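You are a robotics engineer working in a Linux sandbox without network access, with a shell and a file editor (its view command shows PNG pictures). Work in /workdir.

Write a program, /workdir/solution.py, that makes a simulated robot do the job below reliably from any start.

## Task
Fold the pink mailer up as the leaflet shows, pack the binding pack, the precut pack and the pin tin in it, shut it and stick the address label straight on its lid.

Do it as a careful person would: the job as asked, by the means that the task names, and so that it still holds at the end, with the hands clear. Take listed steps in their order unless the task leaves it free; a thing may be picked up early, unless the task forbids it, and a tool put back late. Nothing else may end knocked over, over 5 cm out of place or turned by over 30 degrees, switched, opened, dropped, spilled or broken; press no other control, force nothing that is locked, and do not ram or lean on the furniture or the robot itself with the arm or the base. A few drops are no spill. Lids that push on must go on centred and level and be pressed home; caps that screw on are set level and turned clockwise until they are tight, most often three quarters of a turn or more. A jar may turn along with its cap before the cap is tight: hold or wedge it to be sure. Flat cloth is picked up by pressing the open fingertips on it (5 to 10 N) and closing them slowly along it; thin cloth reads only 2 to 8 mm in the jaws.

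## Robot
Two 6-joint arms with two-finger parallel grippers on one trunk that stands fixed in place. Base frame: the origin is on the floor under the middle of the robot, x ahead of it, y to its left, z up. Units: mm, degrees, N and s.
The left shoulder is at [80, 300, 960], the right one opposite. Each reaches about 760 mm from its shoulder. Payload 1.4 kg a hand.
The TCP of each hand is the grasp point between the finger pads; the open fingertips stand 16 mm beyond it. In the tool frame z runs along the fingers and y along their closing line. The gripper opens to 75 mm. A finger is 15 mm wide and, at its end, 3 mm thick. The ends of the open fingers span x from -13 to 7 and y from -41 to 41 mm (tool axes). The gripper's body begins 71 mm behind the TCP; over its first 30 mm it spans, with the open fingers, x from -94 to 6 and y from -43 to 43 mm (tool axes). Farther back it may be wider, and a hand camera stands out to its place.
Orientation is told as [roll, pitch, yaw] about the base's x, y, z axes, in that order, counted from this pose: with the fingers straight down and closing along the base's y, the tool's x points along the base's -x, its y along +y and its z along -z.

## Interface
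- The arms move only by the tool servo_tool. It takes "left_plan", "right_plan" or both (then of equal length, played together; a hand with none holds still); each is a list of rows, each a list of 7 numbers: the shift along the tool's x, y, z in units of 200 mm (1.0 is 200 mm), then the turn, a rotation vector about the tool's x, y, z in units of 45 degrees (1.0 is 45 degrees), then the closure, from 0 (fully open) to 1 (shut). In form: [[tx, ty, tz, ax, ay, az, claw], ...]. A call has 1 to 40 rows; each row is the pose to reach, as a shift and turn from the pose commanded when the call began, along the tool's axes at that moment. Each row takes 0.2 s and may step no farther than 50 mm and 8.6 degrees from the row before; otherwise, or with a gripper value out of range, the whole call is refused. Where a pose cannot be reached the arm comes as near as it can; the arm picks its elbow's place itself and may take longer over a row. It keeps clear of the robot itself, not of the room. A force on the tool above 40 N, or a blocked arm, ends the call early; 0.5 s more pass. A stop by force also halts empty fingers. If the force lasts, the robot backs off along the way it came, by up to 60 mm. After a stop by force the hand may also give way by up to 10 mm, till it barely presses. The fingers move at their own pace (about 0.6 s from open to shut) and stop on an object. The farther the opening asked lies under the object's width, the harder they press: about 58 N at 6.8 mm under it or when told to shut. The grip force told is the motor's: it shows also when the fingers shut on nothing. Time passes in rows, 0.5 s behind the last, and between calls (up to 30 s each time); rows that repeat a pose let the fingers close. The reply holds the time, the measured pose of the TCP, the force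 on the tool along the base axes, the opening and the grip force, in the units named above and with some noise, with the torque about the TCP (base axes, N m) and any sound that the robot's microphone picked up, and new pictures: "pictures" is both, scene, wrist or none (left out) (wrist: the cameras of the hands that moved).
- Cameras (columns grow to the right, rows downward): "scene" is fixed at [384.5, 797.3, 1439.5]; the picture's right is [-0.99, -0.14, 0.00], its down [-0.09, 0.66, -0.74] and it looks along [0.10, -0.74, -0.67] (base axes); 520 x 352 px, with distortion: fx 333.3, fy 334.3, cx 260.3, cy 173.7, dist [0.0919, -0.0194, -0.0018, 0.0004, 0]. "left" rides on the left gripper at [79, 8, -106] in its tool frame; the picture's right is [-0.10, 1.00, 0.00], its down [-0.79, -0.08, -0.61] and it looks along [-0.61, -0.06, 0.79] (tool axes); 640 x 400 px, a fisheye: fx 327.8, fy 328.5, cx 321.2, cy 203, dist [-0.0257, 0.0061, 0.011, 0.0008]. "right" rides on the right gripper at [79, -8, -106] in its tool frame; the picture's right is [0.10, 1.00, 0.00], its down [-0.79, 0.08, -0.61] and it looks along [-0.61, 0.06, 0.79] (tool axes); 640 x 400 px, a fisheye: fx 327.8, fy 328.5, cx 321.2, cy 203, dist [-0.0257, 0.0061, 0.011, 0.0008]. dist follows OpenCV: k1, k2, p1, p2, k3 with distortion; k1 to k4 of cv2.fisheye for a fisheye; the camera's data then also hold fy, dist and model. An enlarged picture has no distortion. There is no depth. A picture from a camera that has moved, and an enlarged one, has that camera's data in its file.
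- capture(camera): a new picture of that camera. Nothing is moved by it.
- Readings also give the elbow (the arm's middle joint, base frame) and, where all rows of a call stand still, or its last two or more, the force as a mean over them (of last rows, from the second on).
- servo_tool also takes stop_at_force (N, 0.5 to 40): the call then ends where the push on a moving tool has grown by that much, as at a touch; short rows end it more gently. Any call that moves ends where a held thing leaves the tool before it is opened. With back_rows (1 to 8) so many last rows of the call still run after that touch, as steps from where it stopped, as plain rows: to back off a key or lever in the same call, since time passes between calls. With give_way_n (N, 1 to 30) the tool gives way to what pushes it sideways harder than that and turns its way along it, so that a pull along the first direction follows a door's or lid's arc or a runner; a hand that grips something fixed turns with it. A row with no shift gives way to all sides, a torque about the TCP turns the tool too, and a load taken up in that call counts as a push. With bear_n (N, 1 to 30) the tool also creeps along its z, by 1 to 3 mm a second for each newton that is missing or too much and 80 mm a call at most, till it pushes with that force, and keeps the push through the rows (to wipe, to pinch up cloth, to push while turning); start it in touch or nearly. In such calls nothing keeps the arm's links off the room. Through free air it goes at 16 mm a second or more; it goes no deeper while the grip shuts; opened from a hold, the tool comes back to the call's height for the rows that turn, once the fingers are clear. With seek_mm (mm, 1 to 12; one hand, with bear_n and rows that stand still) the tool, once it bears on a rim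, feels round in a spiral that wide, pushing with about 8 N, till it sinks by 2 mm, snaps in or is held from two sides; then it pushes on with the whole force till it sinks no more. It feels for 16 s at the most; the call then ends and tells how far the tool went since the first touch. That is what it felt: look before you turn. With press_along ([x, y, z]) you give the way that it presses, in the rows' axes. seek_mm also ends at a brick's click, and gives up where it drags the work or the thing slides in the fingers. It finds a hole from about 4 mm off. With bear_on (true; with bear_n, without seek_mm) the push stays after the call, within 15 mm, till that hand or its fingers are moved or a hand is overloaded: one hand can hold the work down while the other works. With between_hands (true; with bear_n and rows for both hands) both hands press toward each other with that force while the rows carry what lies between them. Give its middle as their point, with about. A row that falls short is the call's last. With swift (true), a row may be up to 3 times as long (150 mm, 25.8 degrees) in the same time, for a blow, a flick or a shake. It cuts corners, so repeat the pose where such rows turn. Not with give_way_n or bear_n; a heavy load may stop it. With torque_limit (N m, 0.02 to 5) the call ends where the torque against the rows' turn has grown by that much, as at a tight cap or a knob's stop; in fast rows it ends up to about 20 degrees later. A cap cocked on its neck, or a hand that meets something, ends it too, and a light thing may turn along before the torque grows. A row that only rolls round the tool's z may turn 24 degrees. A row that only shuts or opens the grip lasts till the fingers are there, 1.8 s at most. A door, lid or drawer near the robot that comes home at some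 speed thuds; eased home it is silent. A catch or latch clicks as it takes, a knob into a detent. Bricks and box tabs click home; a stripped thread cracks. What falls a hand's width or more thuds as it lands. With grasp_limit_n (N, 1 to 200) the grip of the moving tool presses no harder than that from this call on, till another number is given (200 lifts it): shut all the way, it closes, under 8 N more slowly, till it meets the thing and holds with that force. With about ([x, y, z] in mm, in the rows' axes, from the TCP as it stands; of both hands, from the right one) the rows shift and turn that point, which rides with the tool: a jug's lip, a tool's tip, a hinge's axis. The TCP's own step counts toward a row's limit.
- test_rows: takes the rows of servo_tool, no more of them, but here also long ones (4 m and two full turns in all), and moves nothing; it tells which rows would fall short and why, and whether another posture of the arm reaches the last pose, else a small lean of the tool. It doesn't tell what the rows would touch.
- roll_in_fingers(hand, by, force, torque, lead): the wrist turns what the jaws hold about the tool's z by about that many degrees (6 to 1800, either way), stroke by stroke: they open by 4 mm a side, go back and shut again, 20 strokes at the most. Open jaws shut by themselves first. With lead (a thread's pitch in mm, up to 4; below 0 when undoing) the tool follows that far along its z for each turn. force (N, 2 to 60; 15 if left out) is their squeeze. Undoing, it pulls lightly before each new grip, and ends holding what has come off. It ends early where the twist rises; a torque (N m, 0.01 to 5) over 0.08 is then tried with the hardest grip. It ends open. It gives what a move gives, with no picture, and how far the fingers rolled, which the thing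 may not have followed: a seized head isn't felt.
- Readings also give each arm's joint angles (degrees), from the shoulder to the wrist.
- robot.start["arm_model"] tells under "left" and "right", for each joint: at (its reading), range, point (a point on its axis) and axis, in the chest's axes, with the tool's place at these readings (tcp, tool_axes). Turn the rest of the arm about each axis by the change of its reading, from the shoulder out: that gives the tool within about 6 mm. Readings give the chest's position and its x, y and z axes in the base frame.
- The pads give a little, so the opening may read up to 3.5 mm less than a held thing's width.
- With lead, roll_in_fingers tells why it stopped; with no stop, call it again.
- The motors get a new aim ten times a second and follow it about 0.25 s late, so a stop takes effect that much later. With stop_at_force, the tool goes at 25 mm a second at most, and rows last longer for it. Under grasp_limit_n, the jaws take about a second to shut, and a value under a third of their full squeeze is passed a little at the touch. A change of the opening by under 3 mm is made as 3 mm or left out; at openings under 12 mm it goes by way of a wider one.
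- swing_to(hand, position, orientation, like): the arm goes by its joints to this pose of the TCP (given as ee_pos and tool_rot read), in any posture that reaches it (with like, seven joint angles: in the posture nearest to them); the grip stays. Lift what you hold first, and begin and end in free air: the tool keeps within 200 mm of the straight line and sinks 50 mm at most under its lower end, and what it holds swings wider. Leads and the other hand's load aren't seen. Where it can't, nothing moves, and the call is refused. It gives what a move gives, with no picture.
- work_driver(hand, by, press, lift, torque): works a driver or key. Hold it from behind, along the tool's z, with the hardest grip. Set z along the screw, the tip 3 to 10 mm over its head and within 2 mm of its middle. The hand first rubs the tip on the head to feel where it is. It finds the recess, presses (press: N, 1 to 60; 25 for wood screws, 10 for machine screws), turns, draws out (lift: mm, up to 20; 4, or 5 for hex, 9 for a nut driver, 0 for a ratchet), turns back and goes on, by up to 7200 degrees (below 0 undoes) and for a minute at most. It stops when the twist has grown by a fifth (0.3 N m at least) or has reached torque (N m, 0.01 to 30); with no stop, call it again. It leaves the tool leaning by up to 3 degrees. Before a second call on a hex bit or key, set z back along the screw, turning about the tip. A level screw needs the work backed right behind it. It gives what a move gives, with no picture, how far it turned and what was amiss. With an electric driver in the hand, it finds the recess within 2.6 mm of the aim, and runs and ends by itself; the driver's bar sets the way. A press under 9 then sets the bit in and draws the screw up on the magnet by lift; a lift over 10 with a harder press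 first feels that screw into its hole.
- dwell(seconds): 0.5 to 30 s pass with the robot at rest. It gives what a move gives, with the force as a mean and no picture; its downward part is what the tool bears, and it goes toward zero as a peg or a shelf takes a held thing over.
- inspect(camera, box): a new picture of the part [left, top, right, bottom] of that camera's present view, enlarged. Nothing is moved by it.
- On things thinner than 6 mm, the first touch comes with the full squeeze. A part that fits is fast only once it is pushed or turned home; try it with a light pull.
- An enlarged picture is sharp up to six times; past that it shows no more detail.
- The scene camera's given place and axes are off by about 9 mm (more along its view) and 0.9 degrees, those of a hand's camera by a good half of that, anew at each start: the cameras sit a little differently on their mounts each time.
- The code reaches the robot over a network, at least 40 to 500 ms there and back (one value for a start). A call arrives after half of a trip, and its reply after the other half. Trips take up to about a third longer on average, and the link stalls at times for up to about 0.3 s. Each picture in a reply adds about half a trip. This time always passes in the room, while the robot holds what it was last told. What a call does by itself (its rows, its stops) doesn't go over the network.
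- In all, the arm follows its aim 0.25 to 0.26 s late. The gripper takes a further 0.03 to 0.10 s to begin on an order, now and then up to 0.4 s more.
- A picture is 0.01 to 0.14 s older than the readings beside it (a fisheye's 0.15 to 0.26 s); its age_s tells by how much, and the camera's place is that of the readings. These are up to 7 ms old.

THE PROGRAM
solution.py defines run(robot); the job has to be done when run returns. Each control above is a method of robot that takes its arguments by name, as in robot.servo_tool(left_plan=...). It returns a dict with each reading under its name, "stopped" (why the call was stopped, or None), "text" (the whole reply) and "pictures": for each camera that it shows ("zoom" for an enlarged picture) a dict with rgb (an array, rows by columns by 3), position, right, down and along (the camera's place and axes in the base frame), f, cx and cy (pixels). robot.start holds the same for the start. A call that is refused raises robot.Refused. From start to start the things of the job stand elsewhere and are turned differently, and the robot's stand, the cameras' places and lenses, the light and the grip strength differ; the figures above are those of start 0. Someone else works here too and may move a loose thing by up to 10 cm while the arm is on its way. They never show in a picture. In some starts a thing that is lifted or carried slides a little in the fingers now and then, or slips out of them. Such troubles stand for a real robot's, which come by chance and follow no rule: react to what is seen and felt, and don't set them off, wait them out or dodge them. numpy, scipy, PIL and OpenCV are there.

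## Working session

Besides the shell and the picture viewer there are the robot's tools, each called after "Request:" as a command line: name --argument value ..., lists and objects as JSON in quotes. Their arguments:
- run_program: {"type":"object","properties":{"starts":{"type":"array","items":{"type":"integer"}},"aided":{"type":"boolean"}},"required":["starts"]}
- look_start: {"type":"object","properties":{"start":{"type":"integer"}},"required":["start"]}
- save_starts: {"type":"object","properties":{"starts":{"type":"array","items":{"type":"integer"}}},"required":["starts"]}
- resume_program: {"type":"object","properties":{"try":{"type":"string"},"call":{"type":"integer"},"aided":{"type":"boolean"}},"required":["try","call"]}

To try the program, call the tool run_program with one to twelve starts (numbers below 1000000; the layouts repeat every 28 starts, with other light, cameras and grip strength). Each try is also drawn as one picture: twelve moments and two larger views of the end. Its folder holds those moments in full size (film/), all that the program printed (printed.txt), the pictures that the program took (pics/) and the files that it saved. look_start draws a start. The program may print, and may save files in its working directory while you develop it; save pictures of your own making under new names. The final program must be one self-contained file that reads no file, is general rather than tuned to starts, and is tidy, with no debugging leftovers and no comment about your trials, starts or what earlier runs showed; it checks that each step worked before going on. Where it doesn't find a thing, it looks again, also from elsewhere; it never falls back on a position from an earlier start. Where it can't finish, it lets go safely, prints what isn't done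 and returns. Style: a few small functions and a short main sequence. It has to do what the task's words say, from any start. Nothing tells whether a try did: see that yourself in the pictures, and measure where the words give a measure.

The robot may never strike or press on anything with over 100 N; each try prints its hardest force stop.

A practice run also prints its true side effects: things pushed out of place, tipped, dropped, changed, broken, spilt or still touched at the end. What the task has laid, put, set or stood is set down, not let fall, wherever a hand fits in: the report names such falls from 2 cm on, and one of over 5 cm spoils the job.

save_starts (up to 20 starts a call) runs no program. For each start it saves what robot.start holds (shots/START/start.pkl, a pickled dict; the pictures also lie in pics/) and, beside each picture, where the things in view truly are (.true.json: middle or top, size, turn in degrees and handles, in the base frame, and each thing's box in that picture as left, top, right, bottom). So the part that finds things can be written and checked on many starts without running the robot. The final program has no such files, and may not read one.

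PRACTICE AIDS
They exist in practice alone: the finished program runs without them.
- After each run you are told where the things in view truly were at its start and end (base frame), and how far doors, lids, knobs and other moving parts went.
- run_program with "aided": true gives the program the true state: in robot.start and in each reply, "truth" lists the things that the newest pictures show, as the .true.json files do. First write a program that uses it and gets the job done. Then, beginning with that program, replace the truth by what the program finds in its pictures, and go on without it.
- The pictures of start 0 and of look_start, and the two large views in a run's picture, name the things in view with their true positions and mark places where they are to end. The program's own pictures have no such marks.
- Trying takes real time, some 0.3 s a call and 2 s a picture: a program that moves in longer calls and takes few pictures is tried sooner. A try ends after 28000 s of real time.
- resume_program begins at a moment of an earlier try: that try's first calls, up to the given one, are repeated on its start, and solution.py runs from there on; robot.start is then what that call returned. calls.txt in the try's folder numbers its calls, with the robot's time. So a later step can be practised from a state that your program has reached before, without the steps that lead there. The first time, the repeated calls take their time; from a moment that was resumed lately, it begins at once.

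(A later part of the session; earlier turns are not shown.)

```bash
cd /workdir && grep -H "\] tip" runs/068_*/out.txt runs/070_*/out.txt | sed -e 's/runs.//; s/.out.txt//; s/ true \[[0-9 -]*\] off.*//' | cut -c1-150; grep -H "\] hang" runs/070_*/out.txt | sed -e 's/runs.//; s/.out.txt//; s/ true .*//'
```

```text
068_start1:[266] tip 143/0.76 seen [-6.7 -6.5 32.8 -7.3 -1.7 -2.4] true [-6.6 -3.9 34.3 -8.7 -1.6 -2.8] front z 48 (52)
068_start1:[345] tip 36/0.27 seen [ 0.3 -0.8  1.6 -4.7 -2.9  0.5] true [ 0.1 -0.4 -6.7 -4.8 -0.7 -0.5] front z 57 (51)
068_start13:[289] tip 329/0.88 seen [-4.4 -2.8 19.6 -4.5  0.2 -0.9] true [-13.1   1.6  19.1  -5.    0.1  -0.7] front z 30 (31)
068_start13:[371] tip 189/0.69 seen [  3.8   0.6   6.6 -10.2  -0.5  -0.3] true [-2.4 -8.  -6.8 -4.9 -0.7 -0.2] front z 74 (51)
068_start14:[358] tip 108/0.66 seen [-4.2 -1.6 25.4 -5.1  1.5 -1.1] true [ -5.1 -13.8  24.3  -5.5   0.8  -2.9] front z 38 (37)
068_start14:[439] tip 181/0.69 seen [-3.9 -4.3 -2.8 -2.3 -1.6 -1.1] true [ 7.9 -7.1 -3.6 -4.3 -0.6 -2. ] front z 51 (51)
068_start16:[300] tip 117/0.70 seen [-1.8  0.1 19.9 -4.2  0.6 -0.8] true [ 1.2  0.6 16.2 -6.1  0.1 -0.4] front z 30 (30)
068_start16:[380] tip 178/0.79 seen [-1.3 -0.8 -5.9 -3.7 -0.7 -0.1] true [-1.4  3.9 -7.6 -5.2 -0.7  0.4] front z 50 (51)
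068_start19:[323] tip 229/0.84 seen [-2.8 -2.9 20.8 -4.5  0.2 -1. ] true [-15.2  -2.5  20.8  -5.3  -0.   -1.7] front z 31 (33)
068_start19:[406] tip 35/0.29 seen [-0.8 -1.5  2.5  2.9  0.9  0.3] true [-6.7 -7.6 -7.4 -4.7 -0.5 -1.2] front z 45 (52)
068_start19:[438] tip 30/0.24 seen [-2.4  2.9  3.2  2.7 -0.9  1.1] true [ -8.5 -11.1  -8.6  -4.9  -0.8  -0.4] front z 45 (51)
068_start19:[472] tip 26/0.27 seen [-1.6 -3.7  3.2  2.6  0.9  3.7] true [ -8.5 -12.2  -8.7  -5.2  -0.9  -0.2] front z 44 (51)
068_start2:[297] tip 245/0.90 seen [-6.4 -4.2 26.3 -6.3  0.3 -1.5] true [-5.7 -4.5 27.6 -6.2  0.1 -1.9] front z 41 (41)
068_start2:[379] tip 169/0.75 seen [-4.  -2.5  0.5 -9.6 -2.6  0.8] true [-0.6 -2.7 -6.7 -5.1 -0.7 -0.1] front z 67 (52)
068_start20:[270] tip 227/0.89 seen [-5.1 -1.6 25.8 -5.5  0.7 -1.3] true [ -6.7 -13.9  25.4  -5.7   0.7  -2.9] front z 39 (39)
068_start20:[350] tip 163/0.68 seen [-4.  -4.1 -0.  -9.2 -3.   1.1] true [ 8.3 -7.  -4.6 -4.6 -1.  -1.5] front z 65 (50)
068_start23:[280] tip 278/0.80 seen [-2.3 -2.2 18.9 -3.6  1.3 -0.8] true [-13.7   4.3  17.3  -4.1   1.1  -0.1] front z 28 (28)
068_start23:[364] tip 109/0.66 seen [ -4.9  -4.4  -0.5 -11.9  -3.1   1.6] true [ -8.9 -10.7 -10.8  -5.2  -1.4   0.8] front z 70 (48)
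068_start4:[252] tip 265/0.86 seen [-6.1 -2.3 27.8 -5.5  0.2 -1.6] true [-7.   3.5 26.5 -6.6 -0.1 -0.7] front z 40 (41)
068_start4:[334] tip 210/0.75 seen [-1.   0.2  4.1 -9.4 -1.2 -0.1] true [-4.7 -1.7 -8.4 -5.1 -0.8  0.6] front z 71 (51)
068_start6:[290] tip 246/0.89 seen [-3.9 -4.3 23.9 -5.1  0.5 -1.4] true [ 3.9  3.6 21.8 -6.  -0.1  0.2] front z 36 (35)
068_start6:[368] tip 184/0.69 seen [ -0.1   0.9   6.6 -10.   -0.5   0.2] true [-4.3  8.3 -8.7 -5.5 -0.6  1.4] front z 74 (52)
070_start0:[283] tip 246/0.72 seen [-3.9 -3.  20.1 -4.2  0.4 -0.9] true [ 7.   7.4 19.9 -5.3  0.   0.2] front z 30 (32)
070_start10:[286] tip 60/0.44 seen [ 0.1  2.8 24.6 -6.8  0.2 -1.4] true [ 0.5  4.4 26.  -7.  -0.5 -0.3] front z 40 (41)
070_start10:[294] tip 54/0.38 seen [-12.3 -10.   54.8  -8.5  -0.9  -1.8] true [-5.6  2.9 41.6 -8.9 -3.7 -1.8] front z 73 (58)
070_start10:[330] tip 55/0.31 seen [-2.9 -4.8 24.9 -5.7  0.7  0. ] true [ 0.7  5.  22.3 -5.6  0.2  0. ] front z 38 (35)
070_start10:[338] tip 48/0.50 seen [-5.9  0.1 33.2 -7.6 -1.4 -2.2] true [-7.2  2.1 36.3 -7.5 -1.9 -1.8] front z 49 (51)
070_start11:[355] tip 254/0.85 seen [-5.8 -6.1 28.2 -6.5  0.  -2.5] true [ 1.2 -6.2 28.8 -7.2 -0.2 -2.6] front z 43 (44)
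070_start12:[284] tip 248/0.78 seen [-6.6 -2.3 24.5 -4.3  0.5 -1.2] true [ 2.6  2.1 22.8 -4.8  0.5 -0.5] front z 35 (34)
070_start15:[309] tip 164/0.85 seen [-4.4 -2.9 22.7 -4.4  0.1 -1.1] true [ 4.8  1.8 19.9 -5.3  0.1 -0.1] front z 33 (32)
070_start17:[295] tip 266/0.86 seen [-8.6 -5.5 34.7 -6.7 -1.6 -2.4] true [-11.6 -15.5  34.9  -7.2  -1.6  -3.5] front z 48 (49)
070_start26:[278] tip 225/0.81 seen [-7.9 -3.5 27.2 -5.3 -0.4 -1.6] true [-9.6 -7.7 27.2 -6.3 -0.7 -2.5] front z 39 (41)
070_start3:[280] tip 260/0.85 seen [-4.1 -0.9 25.4 -4.7  0.3 -1.2] true [ 2.5  3.3 22.2 -5.6 -0.  -0.1] front z 36 (35)
070_start5:[280] tip 126/0.71 seen [-4.7 -3.4 20.9 -4.1  0.1 -0.9] true [-13.3   6.1  19.   -5.   -0.1  -0.5] front z 30 (30)
070_start7:[301] tip 177/0.77 seen [-13.1  -6.2  39.7  -7.5  -2.5  -3. ] true [-5.1 -9.8 41.6 -8.2 -2.3 -3.8] front z 54 (58)
070_start8:[264] tip 220/0.78 seen [-8.6 -8.6 36.4 -8.3 -3.  -2.3] true [-13.2   6.6  40.5  -9.3  -3.3  -1.8] front z 52 (58)
070_start9:[401] tip 187/0.72 seen [-5.2 -5.2 26.8 -5.5  0.5 -1.9] true [ 11.8 -11.   27.   -5.7   0.1  -3.1] front z 40 (40)
070_start0:[365] hang [-2.9 11.3 -0.5 -0.2 -0.8  1. ]
070_start10:[418] hang [-4.1  7.2  1.7 -0.4  0.1  1. ]
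070_start11:[438] hang [ 5.9  8.6  1.5  0.  -1.  -0.4]
070_start12:[369] hang [-0.7  8.4  1.2 -0.2 -0.4  0.7]
070_start15:[392] hang [-1.5  4.9  0.2 -0.7 -0.8  1.4]
070_start15:[487] hang [ 0.3  5.5  0.8 -0.7  0.   0.8]
070_start17:[379] hang [10.5 -5.2  3.7  0.  -0.8 -1.2]
070_start26:[368] hang [ 9.  -4.1  3.3  0.6 -0.6 -1.7]
070_start3:[360] hang [-3.9  5.2 -1.5 -0.3 -1.   1.1]
070_start5:[363] hang [-10.   -8.4  -1.9  -0.7  -0.9   0.4]
070_start7:[378] hang [ 3.9  8.5  3.6  0.3  0.  -1.1]
070_start8:[347] hang [-10.1  -3.   -2.1  -0.1  -0.7   0.5]
070_start9:[478] hang [ 8.4 13.8  2.8  0.4 -0.8 -1.6]
```

```bash
cd /workdir && ls final tools exp && wc -l final/*.py
```

```text
exp:
cal.py
e1.py
e10.py
e11.py
e12.py
e13.py
e14.py
e15.py
e16.py
e17.py
e18.py
e19.py
e2.py
e20.py
e21.py
e22.py
e23.py
e24.py
e25.py
e26.py
e27.py
e28.py
e29.py
e3.py
e30.py
e31.py
e32.py
e4.py
e5.py
e6.py
e7.py
e8.py
e9.py
f0.py
f1.py
f2.py
f3.py
steps.py
steps2.py
steps3.py
steps4.py
steps_old.py

final:
a_math.py
b_arm.py
c_mailer.py
d_rig.py
dev.py
e_view.py
f_see.py
g_calibrate.py
h_bench.py
i_poses.py
j_plan.py
k_packs.py
l_walls.py
m_lid.py
n_label.py
z_main.py

tools:
audit.py
b.sh
back.py
calib1.py
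calib2.py
calib3.py
chain.py
common.py
design.py
dry.py
ed.py
edges.py
fails.sh
feed.py
fit0.py
hands.py
hist.py
hook.py
lp.py
mk.sh
mkcal.py
montage.py
o.sh
off.py
out.sh
pics.py
plot.py
prof.py
rigs.py
selfcol.py
selfcol2.py
side.py
stiff.py
tops.py
trace.py
truths.py
tune.py
when.py
x.sh
   127 final/a_math.py
   110 final/b_arm.py
   119 final/c_mailer.py
   226 final/d_rig.py
   138 final/dev.py
    94 final/e_view.py
   188 final/f_see.py
   115 final/g_calibrate.py
   160 final/h_bench.py
   149 final/i_poses.py
   104 final/j_plan.py
   188 final/k_packs.py
   330 final/l_walls.py
   144 final/m_lid.py
   131 final/n_label.py
    69 final/z_main.py
  2392 total
```

```bash
cd /workdir && cat final/a_math.py final/b_arm.py final/c_mailer.py
```

```text
"""Folds a flat mailer into a box, packs it, shuts it and labels it.

Lengths are in mm, angles in degrees and forces in N. A pose is a 4 x 4 matrix. The mailer's own frame has its
origin under the middle of its floor, u to its right and v towards its lid.
"""
import contextlib
import functools
import itertools

import cv2
import numpy as np
from scipy.optimize import least_squares
from scipy.spatial import cKDTree
from scipy.spatial.transform import Rotation

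TABLE = 740.0
FEEDER, LID = 75, 62  # the heights of the label's feeder and of the shut box
X, Y, UP = XYZ = np.eye(3)
EYE = np.eye(4)
DOWN = np.diag([-1.0, 1.0, -1.0])


class Failed(Exception):
    """A step did not work."""


# ---------------------------------------------------------------- poses

def vec(*a):
    return np.array(a, float)


def norm(v):
    return np.linalg.norm(v, axis=-1)


def unit(v):
    return np.asarray(v, float) / np.maximum(norm(v), 1e-9)[..., None]


def sin(deg):
    return np.sin(np.radians(deg))


def cos(deg):
    return np.cos(np.radians(deg))


def heading(v):
    return np.degrees(np.arctan2(v[..., 1], v[..., 0]))


def wrapped(deg, period=360):
    return (deg + period / 2) % period - period / 2


def rot(axis, deg):
    x, y, z = axis
    K = np.array([[0, -z, y], [z, 0, -x], [-y, x, 0]])
    deg = np.asarray(deg, float)[..., None, None]
    return XYZ + sin(deg) * K + (1 - cos(deg)) * (K @ K)


def rotvec(R):
    return np.degrees(Rotation.from_matrix(R).as_rotvec())


def pose(p=(0, 0, 0), R=XYZ):
    p = np.asarray(p, float)
    T = np.zeros(np.broadcast_shapes(p.shape[:-1], R.shape[:-2]) + (4, 4))
    T[..., :3, :3], T[..., :3, 3], T[..., 3, 3] = R, p, 1
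    return T


def nudge(x):
    """The pose that shifts by x[:3] and turns by the rotation vector x[3:]."""
    return pose(x[..., :3], Rotation.from_rotvec(np.radians(x[..., 3:6])).as_matrix())


def change(A, B):
    """The nudge that leads from pose A to pose B."""
    D = inv(A) @ B
    return np.concatenate([D[..., :3, 3], rotvec(D[..., :3, :3])], -1)


def inv(T):
    return np.linalg.inv(T)


def apply(T, p):
    p = np.asarray(p, float)
    if p.ndim == 1:
        return T[..., :3, :3] @ p + T[..., :3, 3]
    return p @ np.swapaxes(T[..., :3, :3], -1, -2) + T[..., None, :3, 3]


def about(p, axis, deg):
    R = rot(axis, deg)
    return pose(p - R @ np.asarray(p, float), R)


def lying(x, y, yaw):
    """The pose of a thing on the table."""
    return pose(np.stack(np.broadcast_arrays(x, y, TABLE), -1), rot(UP, yaw))


def yaw_of(T):
    return heading(T[..., :2, 0])


def between(A, B, t, centre=(0, 0, 0)):
    """Part of the way from A to B, with the given point on a straight line."""
    C = pose(centre)
    return A @ C @ nudge(np.multiply.outer(t, change(A @ C, B @ C))) @ inv(C)


def lifted(T, height):
    return pose(np.multiply.outer(height, UP)) @ T


def backed(T, way):
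    return T @ pose(np.multiply.outer(way, -UP))


def grid(*ranges):
    return np.stack(np.meshgrid(*ranges, indexing='ij'), -1).reshape(-1, len(ranges))


# ---------------------------------------------------------------- the arms' geometry

TIP = vec(1, 0, 18)
WRIST = vec(-44, 0, -166.3)
Q_LOW = vec(-148, -88, 2, -88, 2, -118)
Q_HIGH = vec(173, 118, 175, 88, 178, 118)
Q_MIDDLE = vec(35, 35, 90, 45, 90, 0)
STIFFNESS = vec(80, 80, 80, 15, 10, 10)
# Balls (centre, radius) that cover the hand, in the tool frame, and the arm's links, with all joints at zero.
HAND_BALLS = np.array([
    (0, 0, 8, 9), (-20, 0, -30, 18), (-10, 30, -70, 15), (-10, -30, -70, 15), (-85, 32, -68, 14), (-85, -32, -68, 14),
    (-48, 25, -70, 18), (-48, -25, -70, 18), (-44, 0, -110, 29), (82, 0, -120, 22), (35, 0, -112, 12), (*WRIST, 33)])
LINK_BALLS = np.array([
    (-15, 0, 1543, 28), (-50, 0, 1543, 32), (-50, 0, 1518, 32), (20, 14, 1473, 36), (20, -14, 1473, 36),
    (32, 0, 1420, 30), (46, 0, 1362, 30), (63, 0, 1294, 32), (80, 0, 1224, 42), (80, 0, 1140, 36), (80, 0, 1060, 36)])
BALL_LINKS = [3, 3, 3, 3, 3, 2, 2, 2, 2, 1, 1]
RADII = np.r_[HAND_BALLS[:, 3], LINK_BALLS[:, 3]]


def axes(z, y):
    """The orientation with this z axis and its y axis nearest to y."""
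    x = unit(np.cross(y, z))
    return np.column_stack([x, np.cross(unit(z), x), unit(z)])


def lean(towards, tilt, roll=0, rake=0):
    """Fingers that point down, tilted towards a heading, rolled about themselves and raked in their own plane."""
    return rot(UP, towards) @ rot(Y, -np.asarray(tilt)) @ rot(UP, roll) @ DOWN @ rot(Y, -np.asarray(rake))


def at(p, R, point=TIP):
    """The tool pose with orientation R that brings a point of the tool to p."""
    return pose(p - R @ point, R)


def finger(y):
    """The end of the finger whose pad lies at y in the tool frame."""
    return TIP + y * Y


class Arm:
    """Kinematics of one arm; side is 1 for the left and -1 for the right."""

    def __init__(self, side):
        self.side, self.trunk = side, EYE
        self.mount = vec(0, 300 * side, 0)
        self.points = self.mount + [(60, 0, 919), (80, 0, 960), (80, 0, 1224), (20, 0, 1469), (20, 0, 1543), (20, 0, 1543)]
        self.axes = np.array([-side * UP, Y, Y, Y, -side * X, Y])
        self.tool = pose((64, 133.7 * side, 1543), rot(X, 90 * side))

    def links(self, q):
        turns = [about(p, a, q[..., k]) for k, (p, a) in enumerate(zip(self.points, self.axes))]
        return self.trunk @ np.stack(list(itertools.accumulate(turns, np.matmul)), -3)

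    def forward(self, q):
        return self.links(q)[..., 5, :, :] @ self.tool

    def solve(self, T):
        """The joint angles for a tool pose, and their margin to the limits (below 0: out of reach)."""
        T = inv(self.trunk) @ T
        w = apply(T, WRIST) - self.mount - (60, 0, 960)
        turn = heading(w)
        R = rot(UP, -turn) @ T[..., :3, :3]
        pitch = heading(R[..., [2, 0], 2])
        out = np.hypot(w[..., 0], w[..., 1]) - 20 - 74 * sin(pitch)
        up = w[..., 2] - 74 * cos(pitch)
        span, upper, fore, crook = np.hypot(out, up), 264.0, 252.24, 13.76
        bend = np.degrees(np.arccos(np.clip((span ** 2 - upper ** 2 - fore ** 2) / (2 * upper * fore), -1, 1)))
        shoulder = np.degrees(np.arctan2(out, up) - np.arctan2(fore * sin(bend), upper + fore * cos(bend)))
        swivel = np.degrees(np.arccos(np.clip(-self.side * R[..., 1, 2], -1, 1)))
        roll = self.side * heading((rot(Y, -pitch) @ R)[..., 0, :2])
        q = np.stack([-self.side * turn, shoulder, bend + crook, wrapped(pitch - shoulder - bend - crook), swivel, roll], -1)
        return q, np.minimum(self.margin(q), (upper + fore - 6 - span) / 2)

    def margin(self, q):
        return np.minimum(q - Q_LOW, Q_HIGH - q).min(-1)

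    def balls(self, q):
        links = self.links(q)
        centres = np.c_[LINK_BALLS[:, :3] + self.mount, np.ones(len(LINK_BALLS))]
        arm = (links[..., BALL_LINKS, :3, :] @ centres[:, :, None])[..., 0]
        return np.concatenate([apply(links[..., 5, :, :] @ self.tool, HAND_BALLS[:, :3]), arm], -2)

    def jacobian(self, q, point):
        """How a point of the tool moves with each joint, in mm per radian."""
        links = self.links(q)
        axis = (links[:, :3, :3] @ self.axes[:, :, None])[..., 0]
        origin = (links[:, :3, :3] @ self.points[:, :, None])[..., 0] + links[:, :3, 3]
        return np.cross(axis, apply(links[5] @ self.tool, point) - origin)

    def loaded(self, T, force, point=TIP):
        """The pose to aim at so that the soft arm, with its tool at T, pushes with this force."""
        q = self.solve(T)[0]
        return self.forward(q + np.degrees(self.jacobian(q, point) @ force / 1000 / STIFFNESS))

    def compliance(self, T, point):
        J = self.jacobian(self.solve(T)[0], point)
        return J.T @ (J / STIFFNESS[:, None]) / 1000


def stand_gap(shapes):
    """How far the arm stays from the robot's stand: a slab, with a post under each end."""
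    x, y, z = np.moveaxis(shapes, -1, 0)
    return (np.hypot(np.maximum(x - 160, 0), np.maximum(z - 875, np.maximum(815 - z, 0) * (abs(y) < 320))) - RADII).min((-1, -2))


def arm_gap(a, b):
    return (norm(a[..., :, None, :] - b[..., None, :, :]) - RADII[:, None] - RADII).min((-1, -2, -3))


# ---------------------------------------------------------------- the mailer

def mirrored(half):
    return half + [(-u, v) for u, v in half[::-1] if u]


def cut_pattern():
    """name -> (parent, point on the crease, way the panel lies from it, outline), as the blank lies flat."""
    panels = {
        'floor': (None, (0, 0), (0, 1), mirrored([(93.3, -58.5), (93.3, 58.5)])),
        'front': ('floor', (0, -58.5), (0, -1), mirrored([(0, -109.3), (7, -112.5), (10.2, -119.7), (90.6, -119.7), (91, -58.5)])),
        'back': ('floor', (0, 58.5), (0, 1), mirrored([(91, 58.5), (90.6, 120.5)])),
        'lid': ('back', (0, 120.5), (0, 1), mirrored([(85, 120.5), (85, 235.1)])),
        'tuck': ('lid', (0, 235.1), (0, 1), mirrored([(81, 235.1), (80.5, 273.6), (75.6, 283.6), (64.9, 291.2)]))}
    ear = [(91, 60.5), (139, 59.8), (144.8, 64.2), (144.7, 102.5), (120.3, 116.2), (91, 118.4)]
    wing = [(85, 121.5), (102.2, 127.3), (116.2, 138.5), (130.9, 157.3), (138.7, 172.6), (138.4, 211.2), (85, 230)]
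    for side, s in (('left ', -1), ('right ', 1)):
        for name, parent, crease, outline in (
                ('outer', 'floor', 93.3, [(93.3, -59.2), (155.4, -59.2), (155.4, 59.2), (93.3, 59.2)]),
                ('top', side + 'outer', 155.4, [(155.4, -56.3), (160.1, -56.3), (160.1, 56.3), (155.4, 56.3)]),
                ('inner', side + 'top', 160.1, [(160.1, -56.1), (220, -53.2), (220, 53.2), (160.1, 56.1)]),
                ('front ear', 'front', 91, [(u, -v) for u, v in ear]),
                ('back ear', 'back', 91, ear),
                ('wing', 'lid', 85, wing)):
            panels[side + name] = (parent, (s * crease, 0), (s, 0), [(s * u, v) for u, v in outline])
    return panels


def panel_map():
    """The index of the panel at each half millimetre of the blank, -1 beside it."""
    image = np.full((1200, 1200), -1, np.int16)
    for k, panel in enumerate(PANELS.values()):
        cv2.fillPoly(image, [np.int32(np.round(2 * np.array(panel[3]) + 600))], k)
    return image


def panel_at(p):
    cell = np.clip(np.round(2 * p[..., :2] + 600), 0, 1199).astype(int)
    return PANEL_MAP[cell[..., 1], cell[..., 0]]


def rim_points(spacing=5):
    """Points along all panels' edges: their panel, their place and the way out of the panel."""
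    rows = []
    for k, panel in enumerate(PANELS.values()):
        corners = np.array(panel[3], float)
        turning = np.sign(cv2.contourArea(np.float32(corners), True))
        for a, b in zip(corners, np.roll(corners, -1, 0)):
            n = int(norm(b - a) / spacing)
            out = turning * unit((b - a)[::-1] * (1, -1))
            rows += [(k, *(a + (b - a) * (i + 0.5) / n), 1, *out, 0) for i in range(n)]
    rows = np.array(rows)
    return rows[:, 0].astype(int), rows[:, 1:4], rows[:, 4:]


def folded(angles):
    """Where each panel's flat points go, in the mailer's frame, when the creases stand at these angles."""
    frames = {None: EYE}
    for name, (parent, point, (u, v), _) in PANELS.items():
        frames[name] = frames[parent] @ about((*point, 1), (v, -u, 0), angles.get(name, 0))
    return np.array([frames[name] for name in PANELS])


def placed(frames, panel, points):
    return np.einsum('nij,nj->ni', frames[panel, :3, :3], points) + frames[panel, :3, 3]


def panel_frame(name, angles):
    return folded(angles)[NAMES.index(name)]


def surface(angles):
    return placed(folded(angles), panel_at(SURFACE), SURFACE)


PANELS = cut_pattern()
NAMES = list(PANELS)
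PANEL_MAP = panel_map()
RIM_PANEL, RIM, RIM_OUT = rim_points()
SURFACE = np.vstack([grid(np.arange(-216, 217, 12), np.arange(-114, 292, 12), [1]), (RIM - 1.5 * RIM_OUT)[::3]])
SURFACE = SURFACE[panel_at(SURFACE) >= 0]
HEART = vec(0, 55, 0)


class Crease:
    """A crease, in the mailer's frame; angles count from the flat flap towards the side it folds to."""

    def __init__(self, name, along, angles):
        parent, point, (u, v), _ = PANELS[name]
        F = panel_frame(parent, angles)
        self.origin = apply(F, vec(*point, 1) + along * vec(abs(v), abs(u), 0))
        self.flat, self.normal = F[:3, :3] @ (u, v, 0), F[:3, 2]

    def way(self, angle):
        return self.flat * cos(angle) + self.normal * sin(angle)

    def point(self, out, up):
        return self.origin + self.flat * out + self.normal * up

    def arc(self, angle, radius, behind=0):
        return self.origin + self.way(angle) * radius - self.way(angle + 90) * behind


class Mailer:
    """What is known of the mailer: its pose, its creases' angles, and how far off these may be."""

    def __init__(self, M):
        self.M, self.angles, self.doubts, self.free = M, dict.fromkeys(NAMES[1:], 0.0), {}, NAMES[1:]

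    def expect(self, angles, doubt):
        self.angles, self.doubts = self.angles | angles, self.doubts | dict.fromkeys(angles, doubt)

    def lock(self, names):
        self.angles, self.free = self.angles | dict.fromkeys(names, 90.0), [name for name in self.free if name not in names]

    def points(self):
        return apply(self.M, surface(self.angles))
```

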